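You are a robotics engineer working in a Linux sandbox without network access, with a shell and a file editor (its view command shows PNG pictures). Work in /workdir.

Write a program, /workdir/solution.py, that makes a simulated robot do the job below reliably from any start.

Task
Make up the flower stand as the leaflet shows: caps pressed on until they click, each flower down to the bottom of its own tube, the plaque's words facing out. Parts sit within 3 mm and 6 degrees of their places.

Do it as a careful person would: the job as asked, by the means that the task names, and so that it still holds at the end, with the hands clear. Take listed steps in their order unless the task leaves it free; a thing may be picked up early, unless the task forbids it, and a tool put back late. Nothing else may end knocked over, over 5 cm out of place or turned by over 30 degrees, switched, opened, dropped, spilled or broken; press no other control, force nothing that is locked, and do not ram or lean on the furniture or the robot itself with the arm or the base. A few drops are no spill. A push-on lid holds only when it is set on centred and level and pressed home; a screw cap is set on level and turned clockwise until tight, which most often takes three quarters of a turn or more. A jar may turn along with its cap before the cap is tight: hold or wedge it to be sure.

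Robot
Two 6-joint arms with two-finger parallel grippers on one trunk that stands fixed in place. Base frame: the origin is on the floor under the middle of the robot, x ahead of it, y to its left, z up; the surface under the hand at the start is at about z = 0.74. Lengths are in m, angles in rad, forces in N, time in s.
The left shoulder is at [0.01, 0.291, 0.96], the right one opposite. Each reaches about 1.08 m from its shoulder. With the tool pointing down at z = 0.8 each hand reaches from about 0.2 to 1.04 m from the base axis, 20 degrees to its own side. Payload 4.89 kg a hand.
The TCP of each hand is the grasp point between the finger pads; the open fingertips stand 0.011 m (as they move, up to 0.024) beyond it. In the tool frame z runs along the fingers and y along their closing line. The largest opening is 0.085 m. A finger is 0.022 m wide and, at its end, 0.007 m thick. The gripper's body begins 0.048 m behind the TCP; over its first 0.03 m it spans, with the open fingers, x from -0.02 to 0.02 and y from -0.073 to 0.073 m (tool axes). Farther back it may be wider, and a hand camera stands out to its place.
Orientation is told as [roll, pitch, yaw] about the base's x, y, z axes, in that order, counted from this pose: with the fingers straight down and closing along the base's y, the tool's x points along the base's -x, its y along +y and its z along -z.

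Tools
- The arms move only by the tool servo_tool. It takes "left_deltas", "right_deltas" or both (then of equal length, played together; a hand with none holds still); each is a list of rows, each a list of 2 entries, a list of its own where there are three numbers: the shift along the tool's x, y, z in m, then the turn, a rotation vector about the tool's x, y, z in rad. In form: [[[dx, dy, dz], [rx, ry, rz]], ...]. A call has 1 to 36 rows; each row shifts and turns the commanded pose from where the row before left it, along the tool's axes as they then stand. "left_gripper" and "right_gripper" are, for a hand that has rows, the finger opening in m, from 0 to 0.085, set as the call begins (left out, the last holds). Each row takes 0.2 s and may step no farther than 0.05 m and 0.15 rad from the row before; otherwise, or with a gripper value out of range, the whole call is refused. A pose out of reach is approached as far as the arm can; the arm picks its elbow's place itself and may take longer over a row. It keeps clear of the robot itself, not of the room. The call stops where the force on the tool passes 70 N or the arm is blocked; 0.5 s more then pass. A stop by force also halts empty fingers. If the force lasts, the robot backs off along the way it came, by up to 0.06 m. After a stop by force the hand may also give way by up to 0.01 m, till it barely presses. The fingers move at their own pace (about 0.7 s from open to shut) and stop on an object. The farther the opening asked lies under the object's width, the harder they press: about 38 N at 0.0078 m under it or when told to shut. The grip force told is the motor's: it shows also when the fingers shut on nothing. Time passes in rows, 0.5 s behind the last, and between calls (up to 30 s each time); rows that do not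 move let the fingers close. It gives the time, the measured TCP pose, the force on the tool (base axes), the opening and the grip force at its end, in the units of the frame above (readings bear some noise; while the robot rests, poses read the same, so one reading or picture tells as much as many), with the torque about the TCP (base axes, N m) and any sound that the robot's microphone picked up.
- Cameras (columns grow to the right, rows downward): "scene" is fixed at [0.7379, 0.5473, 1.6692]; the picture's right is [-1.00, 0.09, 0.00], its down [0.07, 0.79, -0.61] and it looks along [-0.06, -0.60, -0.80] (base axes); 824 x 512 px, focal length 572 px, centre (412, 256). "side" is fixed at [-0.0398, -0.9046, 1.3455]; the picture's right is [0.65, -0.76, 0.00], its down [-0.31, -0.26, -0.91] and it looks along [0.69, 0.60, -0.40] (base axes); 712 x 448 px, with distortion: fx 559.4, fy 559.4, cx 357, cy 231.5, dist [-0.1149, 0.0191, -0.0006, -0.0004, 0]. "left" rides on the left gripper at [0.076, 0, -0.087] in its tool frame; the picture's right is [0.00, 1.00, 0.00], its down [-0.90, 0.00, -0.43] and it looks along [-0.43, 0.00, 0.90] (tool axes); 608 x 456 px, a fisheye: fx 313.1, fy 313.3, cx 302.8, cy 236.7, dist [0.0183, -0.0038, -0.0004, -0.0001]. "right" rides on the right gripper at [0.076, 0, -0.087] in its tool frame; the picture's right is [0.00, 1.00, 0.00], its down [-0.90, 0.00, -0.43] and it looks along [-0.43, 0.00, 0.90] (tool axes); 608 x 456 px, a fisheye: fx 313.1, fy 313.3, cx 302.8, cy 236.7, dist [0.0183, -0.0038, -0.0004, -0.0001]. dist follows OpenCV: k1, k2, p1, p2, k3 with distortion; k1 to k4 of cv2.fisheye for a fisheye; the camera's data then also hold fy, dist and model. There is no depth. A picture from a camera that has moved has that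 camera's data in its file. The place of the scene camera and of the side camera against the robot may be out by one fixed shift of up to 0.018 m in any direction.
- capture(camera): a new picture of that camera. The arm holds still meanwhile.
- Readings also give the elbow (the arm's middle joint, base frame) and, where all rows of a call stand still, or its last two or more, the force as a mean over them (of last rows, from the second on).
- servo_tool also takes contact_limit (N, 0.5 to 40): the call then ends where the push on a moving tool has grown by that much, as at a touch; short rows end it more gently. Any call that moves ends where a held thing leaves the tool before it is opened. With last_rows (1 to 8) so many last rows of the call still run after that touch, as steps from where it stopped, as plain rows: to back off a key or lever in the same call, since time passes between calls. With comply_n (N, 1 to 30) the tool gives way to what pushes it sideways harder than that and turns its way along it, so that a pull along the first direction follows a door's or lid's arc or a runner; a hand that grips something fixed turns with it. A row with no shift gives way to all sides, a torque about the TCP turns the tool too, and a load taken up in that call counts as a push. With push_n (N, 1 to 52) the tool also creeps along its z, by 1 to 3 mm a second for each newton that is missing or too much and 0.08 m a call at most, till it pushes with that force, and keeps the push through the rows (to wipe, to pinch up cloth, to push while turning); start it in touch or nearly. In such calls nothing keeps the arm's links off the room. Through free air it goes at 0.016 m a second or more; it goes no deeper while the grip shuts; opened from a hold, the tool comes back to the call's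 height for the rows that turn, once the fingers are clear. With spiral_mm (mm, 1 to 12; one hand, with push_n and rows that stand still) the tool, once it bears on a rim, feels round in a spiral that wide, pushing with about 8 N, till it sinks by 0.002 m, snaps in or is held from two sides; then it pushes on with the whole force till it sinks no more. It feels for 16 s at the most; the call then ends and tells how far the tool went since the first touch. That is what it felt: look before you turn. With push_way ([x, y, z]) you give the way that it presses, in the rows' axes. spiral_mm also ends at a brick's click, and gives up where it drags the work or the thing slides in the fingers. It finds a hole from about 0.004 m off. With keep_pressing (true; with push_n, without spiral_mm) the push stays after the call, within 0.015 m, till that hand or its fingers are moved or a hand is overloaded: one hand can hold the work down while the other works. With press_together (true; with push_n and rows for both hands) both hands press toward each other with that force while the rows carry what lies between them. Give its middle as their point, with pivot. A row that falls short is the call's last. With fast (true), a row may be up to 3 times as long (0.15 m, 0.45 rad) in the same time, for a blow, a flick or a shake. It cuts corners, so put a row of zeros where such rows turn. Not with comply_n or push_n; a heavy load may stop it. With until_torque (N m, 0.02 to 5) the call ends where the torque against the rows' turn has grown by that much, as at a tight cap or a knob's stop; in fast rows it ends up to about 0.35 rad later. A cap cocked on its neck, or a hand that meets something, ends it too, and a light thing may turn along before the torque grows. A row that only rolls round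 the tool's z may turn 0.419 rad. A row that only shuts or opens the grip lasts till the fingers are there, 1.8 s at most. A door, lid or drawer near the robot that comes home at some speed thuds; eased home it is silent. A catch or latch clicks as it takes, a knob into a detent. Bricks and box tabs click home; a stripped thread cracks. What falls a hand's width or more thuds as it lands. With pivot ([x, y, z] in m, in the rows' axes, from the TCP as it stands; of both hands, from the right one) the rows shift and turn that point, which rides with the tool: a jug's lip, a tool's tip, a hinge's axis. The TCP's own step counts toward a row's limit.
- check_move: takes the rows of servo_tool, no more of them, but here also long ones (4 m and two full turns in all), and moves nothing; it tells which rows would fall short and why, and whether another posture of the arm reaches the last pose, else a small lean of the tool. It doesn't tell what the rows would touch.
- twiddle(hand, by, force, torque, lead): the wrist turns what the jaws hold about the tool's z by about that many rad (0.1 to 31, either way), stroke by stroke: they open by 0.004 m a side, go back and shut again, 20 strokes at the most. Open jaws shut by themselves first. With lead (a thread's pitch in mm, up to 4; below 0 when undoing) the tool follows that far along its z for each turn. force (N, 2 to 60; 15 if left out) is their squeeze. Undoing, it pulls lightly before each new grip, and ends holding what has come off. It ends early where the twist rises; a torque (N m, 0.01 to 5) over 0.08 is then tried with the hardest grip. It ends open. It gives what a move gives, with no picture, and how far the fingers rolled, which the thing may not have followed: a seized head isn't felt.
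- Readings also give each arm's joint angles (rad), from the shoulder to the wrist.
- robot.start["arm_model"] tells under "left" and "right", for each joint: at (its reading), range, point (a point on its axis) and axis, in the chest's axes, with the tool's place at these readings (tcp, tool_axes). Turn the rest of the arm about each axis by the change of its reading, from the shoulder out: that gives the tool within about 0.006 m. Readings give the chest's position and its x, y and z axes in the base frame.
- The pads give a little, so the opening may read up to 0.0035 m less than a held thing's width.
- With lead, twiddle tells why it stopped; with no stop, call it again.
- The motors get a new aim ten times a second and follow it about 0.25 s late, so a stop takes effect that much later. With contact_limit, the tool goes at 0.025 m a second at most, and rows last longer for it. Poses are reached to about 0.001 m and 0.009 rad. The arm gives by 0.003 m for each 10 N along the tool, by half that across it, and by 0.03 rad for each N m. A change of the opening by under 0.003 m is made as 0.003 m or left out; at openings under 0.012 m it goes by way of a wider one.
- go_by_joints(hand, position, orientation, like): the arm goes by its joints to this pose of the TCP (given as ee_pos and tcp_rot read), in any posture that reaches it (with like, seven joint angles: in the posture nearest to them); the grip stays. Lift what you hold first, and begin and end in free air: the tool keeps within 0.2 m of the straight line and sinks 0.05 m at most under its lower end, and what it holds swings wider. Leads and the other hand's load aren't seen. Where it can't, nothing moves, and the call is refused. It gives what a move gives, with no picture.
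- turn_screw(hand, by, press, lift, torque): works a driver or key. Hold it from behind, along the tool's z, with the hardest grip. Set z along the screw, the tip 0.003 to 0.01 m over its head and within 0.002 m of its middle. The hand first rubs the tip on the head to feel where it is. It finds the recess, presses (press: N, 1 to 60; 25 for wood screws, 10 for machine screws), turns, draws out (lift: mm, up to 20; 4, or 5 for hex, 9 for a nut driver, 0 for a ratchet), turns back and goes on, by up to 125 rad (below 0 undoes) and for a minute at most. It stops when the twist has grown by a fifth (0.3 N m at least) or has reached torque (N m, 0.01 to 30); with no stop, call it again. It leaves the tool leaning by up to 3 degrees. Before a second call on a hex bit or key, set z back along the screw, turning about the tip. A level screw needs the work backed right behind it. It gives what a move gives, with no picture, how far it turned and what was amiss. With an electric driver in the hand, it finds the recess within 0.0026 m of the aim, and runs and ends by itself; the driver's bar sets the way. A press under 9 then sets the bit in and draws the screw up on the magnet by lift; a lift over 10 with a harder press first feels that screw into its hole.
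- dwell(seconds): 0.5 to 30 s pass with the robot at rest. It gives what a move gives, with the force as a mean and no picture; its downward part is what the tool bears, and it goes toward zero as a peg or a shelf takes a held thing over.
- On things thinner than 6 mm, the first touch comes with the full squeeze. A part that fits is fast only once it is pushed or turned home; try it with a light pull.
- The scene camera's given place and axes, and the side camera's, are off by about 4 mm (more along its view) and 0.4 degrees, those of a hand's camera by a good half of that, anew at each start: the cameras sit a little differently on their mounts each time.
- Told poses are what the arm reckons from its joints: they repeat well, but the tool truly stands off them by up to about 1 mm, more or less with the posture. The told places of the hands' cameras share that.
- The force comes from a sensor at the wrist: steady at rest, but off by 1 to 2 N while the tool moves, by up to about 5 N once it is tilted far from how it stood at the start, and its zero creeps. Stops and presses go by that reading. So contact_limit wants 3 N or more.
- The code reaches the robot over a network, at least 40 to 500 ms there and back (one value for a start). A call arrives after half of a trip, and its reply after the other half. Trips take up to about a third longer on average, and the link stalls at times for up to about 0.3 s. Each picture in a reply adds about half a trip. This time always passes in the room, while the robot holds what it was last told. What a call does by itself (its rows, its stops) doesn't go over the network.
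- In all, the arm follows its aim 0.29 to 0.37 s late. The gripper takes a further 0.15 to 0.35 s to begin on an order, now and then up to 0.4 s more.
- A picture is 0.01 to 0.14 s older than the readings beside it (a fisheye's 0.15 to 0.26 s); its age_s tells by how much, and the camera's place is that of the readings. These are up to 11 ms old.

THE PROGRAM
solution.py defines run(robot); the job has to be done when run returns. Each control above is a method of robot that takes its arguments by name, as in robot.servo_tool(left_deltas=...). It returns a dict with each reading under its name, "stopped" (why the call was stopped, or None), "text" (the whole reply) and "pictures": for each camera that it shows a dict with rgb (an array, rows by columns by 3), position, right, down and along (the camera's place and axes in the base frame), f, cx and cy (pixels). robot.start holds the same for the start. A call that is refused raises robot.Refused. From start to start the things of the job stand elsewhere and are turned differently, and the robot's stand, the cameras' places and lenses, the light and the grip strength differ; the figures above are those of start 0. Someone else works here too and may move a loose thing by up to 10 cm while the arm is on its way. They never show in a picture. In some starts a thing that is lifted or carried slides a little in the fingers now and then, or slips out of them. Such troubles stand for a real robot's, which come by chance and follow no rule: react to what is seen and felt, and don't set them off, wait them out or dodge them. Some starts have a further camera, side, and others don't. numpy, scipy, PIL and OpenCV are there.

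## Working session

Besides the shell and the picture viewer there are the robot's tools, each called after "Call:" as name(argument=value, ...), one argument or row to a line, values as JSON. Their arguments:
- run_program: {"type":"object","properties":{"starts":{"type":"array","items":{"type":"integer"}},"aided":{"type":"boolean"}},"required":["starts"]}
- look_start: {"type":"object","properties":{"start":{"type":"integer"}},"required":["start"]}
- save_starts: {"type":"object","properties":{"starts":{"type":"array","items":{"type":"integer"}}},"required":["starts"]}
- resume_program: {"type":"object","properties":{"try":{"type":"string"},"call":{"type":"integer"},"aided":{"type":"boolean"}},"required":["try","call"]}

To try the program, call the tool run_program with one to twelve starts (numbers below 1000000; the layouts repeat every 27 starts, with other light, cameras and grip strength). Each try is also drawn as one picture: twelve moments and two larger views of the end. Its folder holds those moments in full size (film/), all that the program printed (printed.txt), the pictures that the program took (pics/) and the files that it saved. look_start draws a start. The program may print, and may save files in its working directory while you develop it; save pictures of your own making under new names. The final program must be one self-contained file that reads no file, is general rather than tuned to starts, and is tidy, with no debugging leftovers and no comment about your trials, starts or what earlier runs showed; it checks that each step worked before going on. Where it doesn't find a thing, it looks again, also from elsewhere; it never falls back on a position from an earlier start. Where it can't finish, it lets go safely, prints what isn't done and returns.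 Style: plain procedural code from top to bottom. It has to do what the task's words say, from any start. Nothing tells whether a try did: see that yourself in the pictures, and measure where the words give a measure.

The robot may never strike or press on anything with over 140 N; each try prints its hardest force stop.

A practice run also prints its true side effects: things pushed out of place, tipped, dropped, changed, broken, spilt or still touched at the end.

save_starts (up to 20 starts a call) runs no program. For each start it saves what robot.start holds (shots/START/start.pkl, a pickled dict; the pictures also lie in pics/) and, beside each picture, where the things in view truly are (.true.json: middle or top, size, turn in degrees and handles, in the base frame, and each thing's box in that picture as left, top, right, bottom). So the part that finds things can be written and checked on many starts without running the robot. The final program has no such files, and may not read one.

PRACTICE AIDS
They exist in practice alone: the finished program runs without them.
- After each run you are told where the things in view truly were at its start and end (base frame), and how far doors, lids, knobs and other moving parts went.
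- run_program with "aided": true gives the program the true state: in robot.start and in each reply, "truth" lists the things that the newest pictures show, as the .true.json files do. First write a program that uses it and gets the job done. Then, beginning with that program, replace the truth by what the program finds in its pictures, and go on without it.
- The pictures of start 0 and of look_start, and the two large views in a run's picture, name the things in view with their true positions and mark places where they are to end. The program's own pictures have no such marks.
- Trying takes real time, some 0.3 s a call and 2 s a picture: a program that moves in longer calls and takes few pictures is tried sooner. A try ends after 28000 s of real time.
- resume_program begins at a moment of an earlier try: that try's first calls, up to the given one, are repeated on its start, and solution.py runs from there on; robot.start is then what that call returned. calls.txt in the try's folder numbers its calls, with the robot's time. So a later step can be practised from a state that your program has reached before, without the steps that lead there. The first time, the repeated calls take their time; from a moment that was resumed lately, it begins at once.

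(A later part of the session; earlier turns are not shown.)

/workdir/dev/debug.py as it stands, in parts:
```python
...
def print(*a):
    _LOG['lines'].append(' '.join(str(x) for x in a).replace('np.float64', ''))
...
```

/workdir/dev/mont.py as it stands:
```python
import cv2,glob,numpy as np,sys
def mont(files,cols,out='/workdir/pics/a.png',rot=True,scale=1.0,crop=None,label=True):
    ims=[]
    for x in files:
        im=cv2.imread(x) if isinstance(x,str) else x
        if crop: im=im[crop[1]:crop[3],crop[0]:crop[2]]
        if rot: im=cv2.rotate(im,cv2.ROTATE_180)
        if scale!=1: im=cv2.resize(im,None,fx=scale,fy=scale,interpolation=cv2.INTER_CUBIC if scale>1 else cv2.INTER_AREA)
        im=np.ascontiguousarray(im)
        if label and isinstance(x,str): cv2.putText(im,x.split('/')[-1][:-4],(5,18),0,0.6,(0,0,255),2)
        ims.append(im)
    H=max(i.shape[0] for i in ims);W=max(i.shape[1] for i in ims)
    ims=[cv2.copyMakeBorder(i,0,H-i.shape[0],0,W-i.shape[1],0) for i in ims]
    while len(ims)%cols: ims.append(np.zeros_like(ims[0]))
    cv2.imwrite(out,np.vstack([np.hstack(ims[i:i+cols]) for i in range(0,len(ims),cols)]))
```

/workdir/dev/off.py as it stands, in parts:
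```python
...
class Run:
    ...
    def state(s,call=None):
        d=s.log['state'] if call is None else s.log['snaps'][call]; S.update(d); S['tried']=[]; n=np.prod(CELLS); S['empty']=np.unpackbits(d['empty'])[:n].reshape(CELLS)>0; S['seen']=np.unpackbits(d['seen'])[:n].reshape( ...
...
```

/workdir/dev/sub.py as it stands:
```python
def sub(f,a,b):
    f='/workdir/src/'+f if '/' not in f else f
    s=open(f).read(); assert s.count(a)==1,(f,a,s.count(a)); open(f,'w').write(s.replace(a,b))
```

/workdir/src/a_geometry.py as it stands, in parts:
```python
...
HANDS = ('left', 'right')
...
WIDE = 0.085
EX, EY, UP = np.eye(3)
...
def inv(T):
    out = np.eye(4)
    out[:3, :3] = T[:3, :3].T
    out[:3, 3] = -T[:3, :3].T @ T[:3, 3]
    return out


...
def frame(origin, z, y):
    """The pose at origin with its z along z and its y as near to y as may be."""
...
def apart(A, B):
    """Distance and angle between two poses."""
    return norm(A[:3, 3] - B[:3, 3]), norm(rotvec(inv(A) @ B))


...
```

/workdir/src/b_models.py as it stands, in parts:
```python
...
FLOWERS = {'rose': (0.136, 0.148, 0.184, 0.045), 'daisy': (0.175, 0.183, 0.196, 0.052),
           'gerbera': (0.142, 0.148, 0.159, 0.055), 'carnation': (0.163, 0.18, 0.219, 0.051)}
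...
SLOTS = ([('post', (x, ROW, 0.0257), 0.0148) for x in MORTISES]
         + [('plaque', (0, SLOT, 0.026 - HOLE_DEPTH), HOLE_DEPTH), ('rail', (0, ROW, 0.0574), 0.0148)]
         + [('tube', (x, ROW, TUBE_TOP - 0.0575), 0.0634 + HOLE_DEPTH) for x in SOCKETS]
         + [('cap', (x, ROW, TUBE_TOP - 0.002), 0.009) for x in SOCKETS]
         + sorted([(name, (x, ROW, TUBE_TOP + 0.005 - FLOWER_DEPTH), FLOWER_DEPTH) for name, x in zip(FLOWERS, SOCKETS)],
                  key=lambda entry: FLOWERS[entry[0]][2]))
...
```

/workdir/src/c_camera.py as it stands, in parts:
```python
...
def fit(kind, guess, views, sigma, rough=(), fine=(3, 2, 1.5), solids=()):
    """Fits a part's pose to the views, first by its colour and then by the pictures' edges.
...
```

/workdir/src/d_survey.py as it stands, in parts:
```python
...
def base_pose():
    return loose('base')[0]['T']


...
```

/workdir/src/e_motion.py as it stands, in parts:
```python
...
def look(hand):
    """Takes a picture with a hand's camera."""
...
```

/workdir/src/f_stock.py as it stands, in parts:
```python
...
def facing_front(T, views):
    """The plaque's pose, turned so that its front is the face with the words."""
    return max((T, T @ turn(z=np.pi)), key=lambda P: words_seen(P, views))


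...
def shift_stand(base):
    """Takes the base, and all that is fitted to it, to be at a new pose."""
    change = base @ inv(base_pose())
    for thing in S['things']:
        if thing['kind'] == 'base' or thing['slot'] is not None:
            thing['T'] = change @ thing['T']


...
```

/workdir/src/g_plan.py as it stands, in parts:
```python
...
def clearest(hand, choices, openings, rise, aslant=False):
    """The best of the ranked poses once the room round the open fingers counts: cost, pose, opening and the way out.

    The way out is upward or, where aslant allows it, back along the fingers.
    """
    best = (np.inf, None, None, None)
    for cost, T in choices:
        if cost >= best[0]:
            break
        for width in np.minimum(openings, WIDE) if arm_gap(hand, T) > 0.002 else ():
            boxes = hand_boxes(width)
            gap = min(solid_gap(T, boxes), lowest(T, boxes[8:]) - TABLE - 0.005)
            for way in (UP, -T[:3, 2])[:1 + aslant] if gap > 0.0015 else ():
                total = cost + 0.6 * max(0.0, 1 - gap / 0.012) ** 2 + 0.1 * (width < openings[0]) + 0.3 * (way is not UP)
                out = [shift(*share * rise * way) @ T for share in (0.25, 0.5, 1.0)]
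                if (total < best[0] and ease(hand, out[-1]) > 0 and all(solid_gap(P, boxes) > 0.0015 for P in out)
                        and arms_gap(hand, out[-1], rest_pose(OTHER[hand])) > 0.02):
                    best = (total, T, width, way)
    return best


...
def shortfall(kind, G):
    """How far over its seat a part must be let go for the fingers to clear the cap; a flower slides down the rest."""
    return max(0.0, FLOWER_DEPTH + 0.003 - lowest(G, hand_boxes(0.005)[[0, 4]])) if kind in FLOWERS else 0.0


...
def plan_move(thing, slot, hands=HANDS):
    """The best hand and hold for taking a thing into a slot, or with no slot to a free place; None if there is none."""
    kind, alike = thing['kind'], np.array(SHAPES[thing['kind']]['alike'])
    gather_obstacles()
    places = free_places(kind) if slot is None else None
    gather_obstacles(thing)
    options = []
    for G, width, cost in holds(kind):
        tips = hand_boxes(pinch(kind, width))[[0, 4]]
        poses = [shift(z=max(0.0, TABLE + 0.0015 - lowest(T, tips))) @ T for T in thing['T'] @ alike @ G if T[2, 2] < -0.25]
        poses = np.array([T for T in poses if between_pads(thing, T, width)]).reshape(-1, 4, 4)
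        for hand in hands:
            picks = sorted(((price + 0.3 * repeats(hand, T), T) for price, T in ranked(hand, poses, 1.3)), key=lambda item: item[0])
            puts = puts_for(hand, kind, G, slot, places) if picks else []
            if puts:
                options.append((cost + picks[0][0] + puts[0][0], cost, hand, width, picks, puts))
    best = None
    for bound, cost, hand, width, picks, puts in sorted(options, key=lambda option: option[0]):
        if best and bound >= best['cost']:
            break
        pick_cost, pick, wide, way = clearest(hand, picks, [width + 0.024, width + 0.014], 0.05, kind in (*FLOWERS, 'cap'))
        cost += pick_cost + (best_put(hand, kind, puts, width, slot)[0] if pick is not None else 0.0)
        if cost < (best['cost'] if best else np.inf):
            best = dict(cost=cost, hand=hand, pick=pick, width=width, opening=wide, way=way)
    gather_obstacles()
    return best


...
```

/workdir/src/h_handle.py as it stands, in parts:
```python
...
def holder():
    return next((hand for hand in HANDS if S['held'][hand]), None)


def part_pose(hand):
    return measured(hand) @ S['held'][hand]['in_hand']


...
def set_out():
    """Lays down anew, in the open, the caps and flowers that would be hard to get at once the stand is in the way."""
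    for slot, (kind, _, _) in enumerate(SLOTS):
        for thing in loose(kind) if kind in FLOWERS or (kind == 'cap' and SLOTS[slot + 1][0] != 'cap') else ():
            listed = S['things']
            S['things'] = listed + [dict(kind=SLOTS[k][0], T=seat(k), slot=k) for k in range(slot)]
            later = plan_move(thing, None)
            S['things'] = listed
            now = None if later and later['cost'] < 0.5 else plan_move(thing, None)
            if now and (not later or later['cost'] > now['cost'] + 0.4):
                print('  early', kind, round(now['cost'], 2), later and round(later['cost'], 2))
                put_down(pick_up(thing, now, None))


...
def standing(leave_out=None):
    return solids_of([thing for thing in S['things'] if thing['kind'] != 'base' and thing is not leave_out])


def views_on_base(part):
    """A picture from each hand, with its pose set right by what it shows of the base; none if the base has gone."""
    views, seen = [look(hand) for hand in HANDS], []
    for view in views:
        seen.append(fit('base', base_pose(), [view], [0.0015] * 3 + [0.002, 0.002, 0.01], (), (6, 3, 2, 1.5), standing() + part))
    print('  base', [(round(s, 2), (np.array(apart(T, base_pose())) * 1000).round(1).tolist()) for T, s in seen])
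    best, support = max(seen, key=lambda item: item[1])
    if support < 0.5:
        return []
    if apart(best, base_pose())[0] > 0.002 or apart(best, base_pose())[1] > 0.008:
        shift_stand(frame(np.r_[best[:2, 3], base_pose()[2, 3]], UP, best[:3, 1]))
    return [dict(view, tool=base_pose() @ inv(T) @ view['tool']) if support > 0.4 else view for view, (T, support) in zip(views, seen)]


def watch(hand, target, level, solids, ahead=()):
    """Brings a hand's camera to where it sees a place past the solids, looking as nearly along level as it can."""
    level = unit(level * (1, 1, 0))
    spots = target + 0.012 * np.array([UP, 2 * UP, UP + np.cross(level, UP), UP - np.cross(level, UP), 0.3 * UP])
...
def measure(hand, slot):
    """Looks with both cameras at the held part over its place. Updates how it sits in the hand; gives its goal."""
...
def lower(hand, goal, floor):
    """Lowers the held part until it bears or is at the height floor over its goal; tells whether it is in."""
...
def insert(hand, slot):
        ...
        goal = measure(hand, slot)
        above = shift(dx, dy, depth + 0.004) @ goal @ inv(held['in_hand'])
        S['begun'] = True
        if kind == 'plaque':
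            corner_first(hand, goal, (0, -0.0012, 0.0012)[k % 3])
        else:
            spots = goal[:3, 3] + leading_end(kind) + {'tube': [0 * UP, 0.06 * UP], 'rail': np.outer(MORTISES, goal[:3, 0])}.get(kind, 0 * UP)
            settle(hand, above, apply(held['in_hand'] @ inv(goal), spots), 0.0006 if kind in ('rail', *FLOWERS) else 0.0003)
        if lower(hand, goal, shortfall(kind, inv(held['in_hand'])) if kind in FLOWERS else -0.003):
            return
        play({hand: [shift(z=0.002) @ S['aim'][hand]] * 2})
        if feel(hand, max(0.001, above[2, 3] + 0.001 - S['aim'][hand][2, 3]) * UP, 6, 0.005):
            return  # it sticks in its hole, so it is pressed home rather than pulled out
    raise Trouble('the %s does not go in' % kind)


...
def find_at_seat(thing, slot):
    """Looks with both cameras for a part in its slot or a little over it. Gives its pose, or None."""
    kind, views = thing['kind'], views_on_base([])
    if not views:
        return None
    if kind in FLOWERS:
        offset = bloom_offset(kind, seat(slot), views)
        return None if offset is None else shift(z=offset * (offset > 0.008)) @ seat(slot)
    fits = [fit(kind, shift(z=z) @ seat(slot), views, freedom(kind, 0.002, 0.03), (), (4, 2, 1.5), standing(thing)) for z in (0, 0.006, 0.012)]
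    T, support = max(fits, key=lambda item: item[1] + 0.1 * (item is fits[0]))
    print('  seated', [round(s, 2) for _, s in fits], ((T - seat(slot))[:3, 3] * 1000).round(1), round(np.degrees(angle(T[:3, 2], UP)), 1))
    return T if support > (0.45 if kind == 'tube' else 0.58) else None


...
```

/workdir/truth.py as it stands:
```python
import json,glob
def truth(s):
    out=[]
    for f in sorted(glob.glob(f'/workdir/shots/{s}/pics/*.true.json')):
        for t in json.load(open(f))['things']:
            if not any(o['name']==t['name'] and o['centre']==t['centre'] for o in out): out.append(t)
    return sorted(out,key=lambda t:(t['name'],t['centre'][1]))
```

View /workdir/pics/a.png

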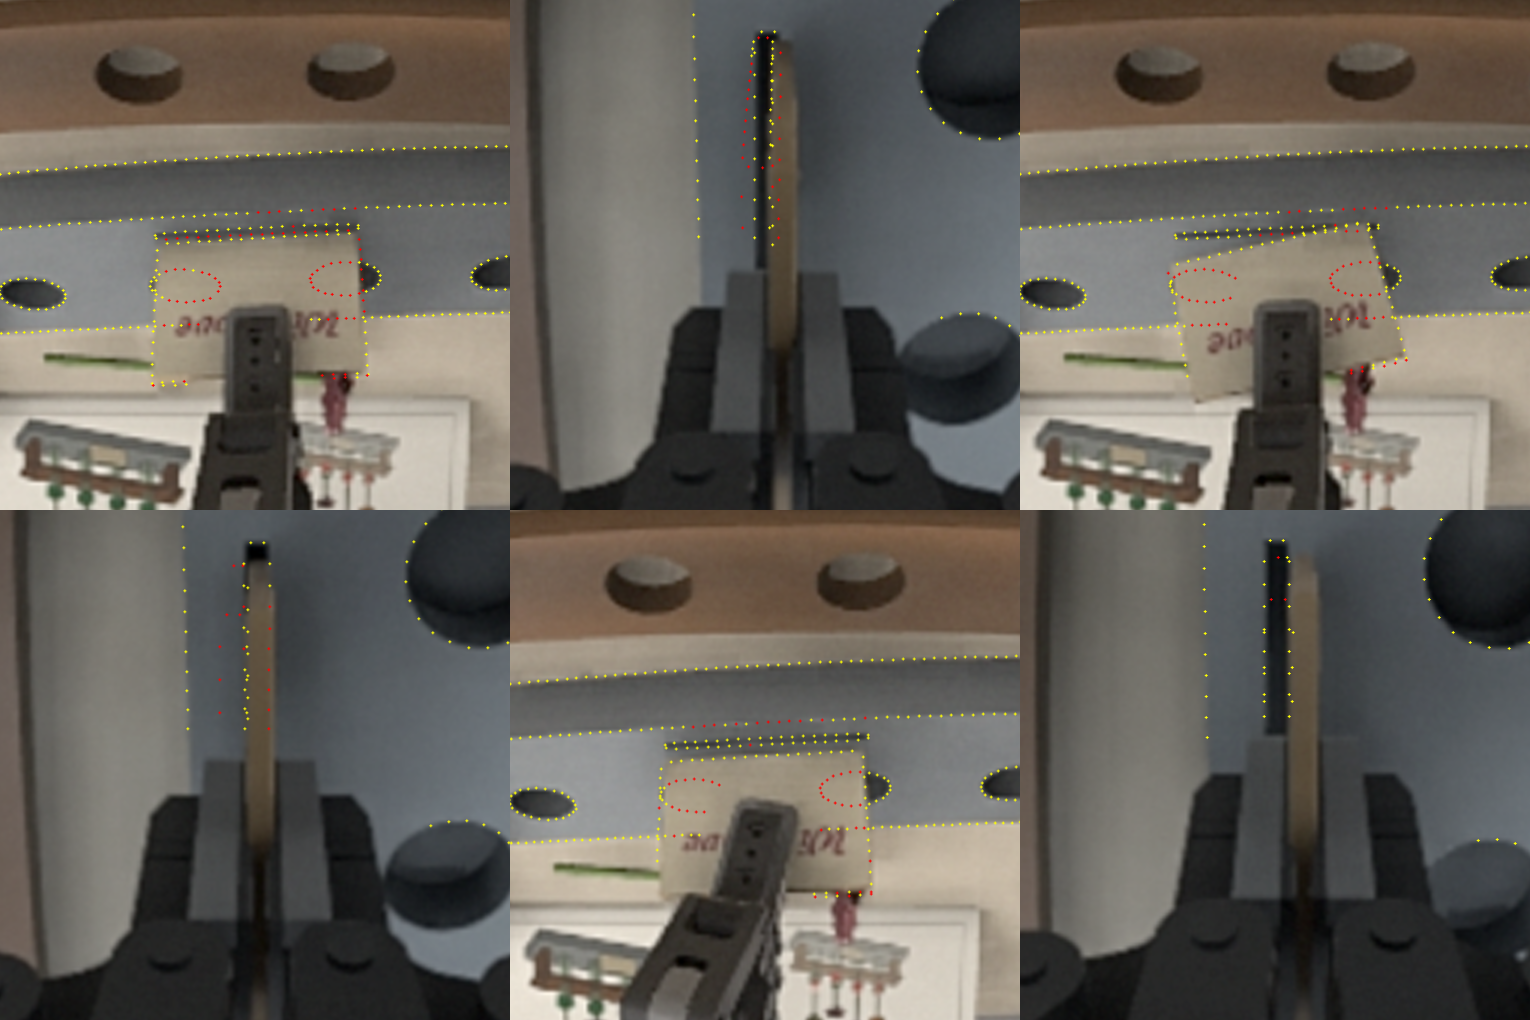

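```bash
cd /workdir; cat > /tmp/g.py <<'E'
exec(open('/workdir/dev/off.py').read())
for run in sorted(glob.glob('runs/037_*')+glob.glob('runs/041_*')):
    R=Run(run.split('/')[1]); s=int(run.split('start')[1])%27
    t=[t for t in truth(s) if 'base' in t['name']][0]; c=np.array(t['centre'])+(0,0,.012)
    P=np.array([[x['T'][:3,3] for x in d['things'] if x['kind']=='base'][0] for d in R.log['snaps'].values()])
    e=(P-c)*1e3
    print(run[5:],'first',e[0].round(1),'x',e[:,0].round(1)[:14],'z',e[-1,2].round(1))
R=Run('041_start39')
print([l for l in R.log['lines'] if 'base' in l][:12])
E
python /tmp/g.py | cut -c1-900
```

```text
037_start0 first [0.2 0.5 1.7] x [0.2 0.1 0.1 0.1 0.1 0.1 0.1 0.1 0.1 0.1 0.1 0.1 0.1 0.1] z 1.3
037_start13 first [ 0.3 -0.   0.4] x [0.3 0.3 0.3 0.3 0.3 0.3 0.3 0.3 0.3 0.3 0.3 0.3 0.3 0.3] z 0.4
037_start16 first [ 0.1 -0.3  0.4] x [0.1 0.1 0.1 0.1 0.1 0.1 0.1 0.1 0.1 0.  0.  0.  0.  0. ] z 0.7
037_start26 first [-0.4 -0.6  0.4] x [-0.4 -0.4 -0.4 -0.4 -0.4 -0.4 -0.4 -0.4 -0.4 -0.4 -0.4 -0.4 -0.4 -0.4] z -0.2
041_start28 first [-0.1 -1.1 -0. ] x [-0.1 -0.1 -0.1 -0.2 -0.2 -0.2 -0.2 -0.2 -0.2 -0.2 -0.2 -0.2 -0.2  0.2] z 0.3
041_start29 first [ 0.3  0.8 -0.4] x [0.3 0.3 0.3 0.3 0.3 0.3 0.3 0.3 0.3 0.3 0.3 0.3 0.3 0.3] z -0.4
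041_start35 first [0.1 0.8 0.9] x [0.1 0.1 0.1 0.1 0.2 0.2 0.2 0.  0.  0.2] z 0.9
041_start37 first [-0.1 -0.3 -0.8] x [-0.1 -0.1 -0.1 -0.1 -0.3 -0.3 -0.3 -0.3 -0.3 -0.3 -0.3 -0.3 -0.3 -0.3] z -1.1
041_start39 first [ 1.1  0.5 -1.5] x [1.1 0.8 0.8 0.8 1.3 1.2 1.2 1.3 1.2 1.2] z -1.2
041_start41 first [0.  0.2 0.3] x [0. 0. 0. 0. 0. 0. 0. 0. 0. 0. 0. 0. 0. 0.] z 0.3
041_start42 first [ 0.5  0.3 -0.1] x [0.5 0.5 0.5 0.5 0.5 0.5 0.5 0.5 0.5 0.5 0.5 0.5 0.5 0.5] z -0.1
041_start45 first [-0.3  0.2 -1.4] x [-0.3 -0.3 -0.3 -0.3 -0.3 -0.3 -0.3 -0.3 -0.3 -0.3 -0.3 -0.1 -0.1 -0.1] z -1.4
['  base [((0.96), [0.6, 1.9]), ((0.95), [1.4, 2.4])]', '  base [((0.99), [0.8, 1.1]), ((0.98), [1.3, 2.3])]', '  base [((0.99), [0.8, 1.4]), ((0.98), [1.4, 2.6])]', '  base [((0.96), [2.1, 2.1]), ((0.98), [1.3, 0.4])]', '  base [((0.95), [2.0, 1.8]), ((0.97), [1.2, 0.5])]', '  base [((0.96), [2.1, 1.2]), ((0.97), [1.3, 0.5])]', '  base [((0.99), [2.0, 2.1]), ((0.98), [0.2, 1.8])]', '  base [((0.99), [0.2, 0.3]), ((0.97), [2.0, 3.9])]', '  base [((0.99), [0.2, 0.2]), ((0.98), [2.0, 3.5])]', '  base [((0.98), [0.3, 0.3]), ((0.97), [1.7, 3.6])]', '  base [((0.99), [0.3, 0.5]), ((0.97), [1.8, 2.8])]', '  base [((0.99), [0.3, 0.7]), ((0.98), [2.0, 2.7])]']
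```

```bash
cd /workdir; python - <<'E'
exec(open('/workdir/dev/sub.py').read())
sub('h_handle.py','''    """A picture from each hand, with its pose set right by what it shows of the base; none if the base has gone."""
    views, seen = [look(hand) for hand in HANDS], []
    for view in views:
        seen.append(fit('base', base_pose(), [view], [0.0015] * 3 + [0.002, 0.002, 0.01], (), (6, 3, 2, 1.5), standing() + part))
    print('  base', [(round(s, 2), (np.array(apart(T, base_pose())) * 1000).round(1).tolist()) for T, s in seen])
    best, support = max(seen, key=lambda item: item[1])
    if support < 0.5:
        return []
    if apart(best, base_pose())[0] > 0.002 or apart(best, base_pose())[1] > 0.008:
        shift_stand(frame(np.r_[best[:2, 3], base_pose()[2, 3]], UP, best[:3, 1]))
    return [dict(view, tool=base_pose() @ inv(T) @ view['tool']) if support > 0.4 else view for view, (T, support) in zip(views, seen)]''',
'''    """A picture from each hand, with its pose set right by what it shows of the base; none if the base has gone.

    The stand is taken to be where the hand that holds a part sees it.
    """
    views = [look(hand) for hand in HANDS]
    seen = {view['hand']: fit('base', base_pose(), [view], [0.0015] * 3 + [0.002, 0.002, 0.01], (), (6, 3, 2, 1.5), standing() + part)
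            for view in views}
    print('  base', [(round(s, 2), ((T - base_pose())[:3, 3] * 1000).round(1).tolist()) for T, s in seen.values()])
    judge = holder() if holder() and seen[holder()][1] > 0.6 else max(HANDS, key=lambda hand: seen[hand][1])
    best, support = seen[judge]
    if support < 0.5:
        return []
    if judge == holder() or apart(best, base_pose())[0] > 0.003 or apart(best, base_pose())[1] > 0.01:
        shift_stand(frame(np.r_[best[:2, 3], base_pose()[2, 3]], UP, best[:3, 1]))
    return [dict(view, tool=base_pose() @ inv(T) @ view['tool']) if support > 0.4 else view
            for view, (T, support) in zip(views, seen.values())]''')
sub('h_handle.py','''    return T if support > (0.45 if kind == 'tube' else 0.58) else None''','''    if support < (0.45 if kind == 'tube' else 0.58):
        return None
    return facing_front(T, views) if kind == 'plaque' else T''')
sub('h_handle.py','''        if lower(hand, goal, shortfall(kind, inv(held['in_hand'])) if kind in FLOWERS else -0.003):
            return
''','''        if lower(hand, goal, shortfall(kind, inv(held['in_hand'])) if kind in FLOWERS else -0.003):
            if kind not in ('post', 'plaque') or abs(part_pose(hand)[2, 3] - goal[2, 3]) < 0.002:
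                return
            if measure(hand, slot)[2, 3] > part_pose(hand)[2, 3] - 0.008:  # else it has only slid in the fingers
                return
''')
sub('g_plan.py',"[width + 0.024, width + 0.014], 0.05","[width + 0.024, width + 0.014, width + 0.007], 0.05")
sub('g_plan.py',"0.1 * (width < openings[0])","10 * (min(openings[0], WIDE) - width)")
sub('h_handle.py','''    """Lays down anew, in the open, the caps and flowers that would be hard to get at once the stand is in the way."""
    for slot, (kind, _, _) in enumerate(SLOTS):
        for thing in loose(kind) if kind in FLOWERS or (kind == 'cap' and SLOTS[slot + 1][0] != 'cap') else ():''',
'''    """Lays down anew, in the open, the parts that would be hard to get at once the stand is in the way."""
    for kind, slot in {entry[0]: slot for slot, entry in enumerate(SLOTS)}.items():
        for thing in loose(kind) if kind in ('rail', 'cap', *FLOWERS) else ():''')
E
cat > /tmp/g.py <<'E'
exec(open('/workdir/dev/off.py').read())
R=Run('041_start35')
for call in (41,165,266):
    R.state(call); g=loose('rail')[0]
    for slot in (3,None):
        t=time.time(); p=plan_move(g,slot); print(call,slot,p and (round(p['cost'],2),p['hand'],p['opening'],p['pick'][:3,3]*1e3,p['pick'][:3,2]),round(time.time()-t,1))
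E
python /tmp/g.py
```

```text
41 3 (np.float64(0.61), 'left', np.float64(0.055), array([608.02, -28.53, 764.03]), array([ 0.,  0., -1.])) 1.0
41 None (np.float64(0.59), 'left', np.float64(0.055), array([608.02, -28.53, 764.03]), array([ 0.,  0., -1.])) 1.1
165 3 (np.float64(1.07), 'right', np.float64(0.055), array([607.84,  36.41, 764.64]), array([ 0.  , -0.17, -0.99])) 1.2
165 None (np.float64(1.06), 'right', np.float64(0.055), array([607.84,  36.41, 764.64]), array([ 0.  , -0.17, -0.99])) 1.4
266 3 (np.float64(0.99), 'right', np.float64(0.055), array([606.68,  35.29, 765.16]), array([ 0.  , -0.16, -0.99])) 1.2
266 None (np.float64(0.97), 'right', np.float64(0.055), array([606.68,  35.29, 765.16]), array([ 0.  , -0.16, -0.99])) 1.3
```

```bash
cd /workdir; ls; wc -l src/*.py; cat dev/build.sh
```

```text
dev
pics
runs
shots
solution.py
src
start0
truth.py
  196 src/a_geometry.py
  100 src/b_models.py
  231 src/c_camera.py
  212 src/d_survey.py
  344 src/e_motion.py
  178 src/f_stock.py
  164 src/g_plan.py
  629 src/h_handle.py
 2054 total
# sh dev/build.sh [final | RUN CALL]
cd /workdir; cat src/*.py > solution.py
[ "$1" = final ] || cat dev/debug.py >> solution.py
[ -n "$2" ] && echo "_RESUME = ('$1', $2)" >> solution.py
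python -m pyflakes solution.py 2>/dev/null; python -c "import solution" ; rm -rf __pycache__
```

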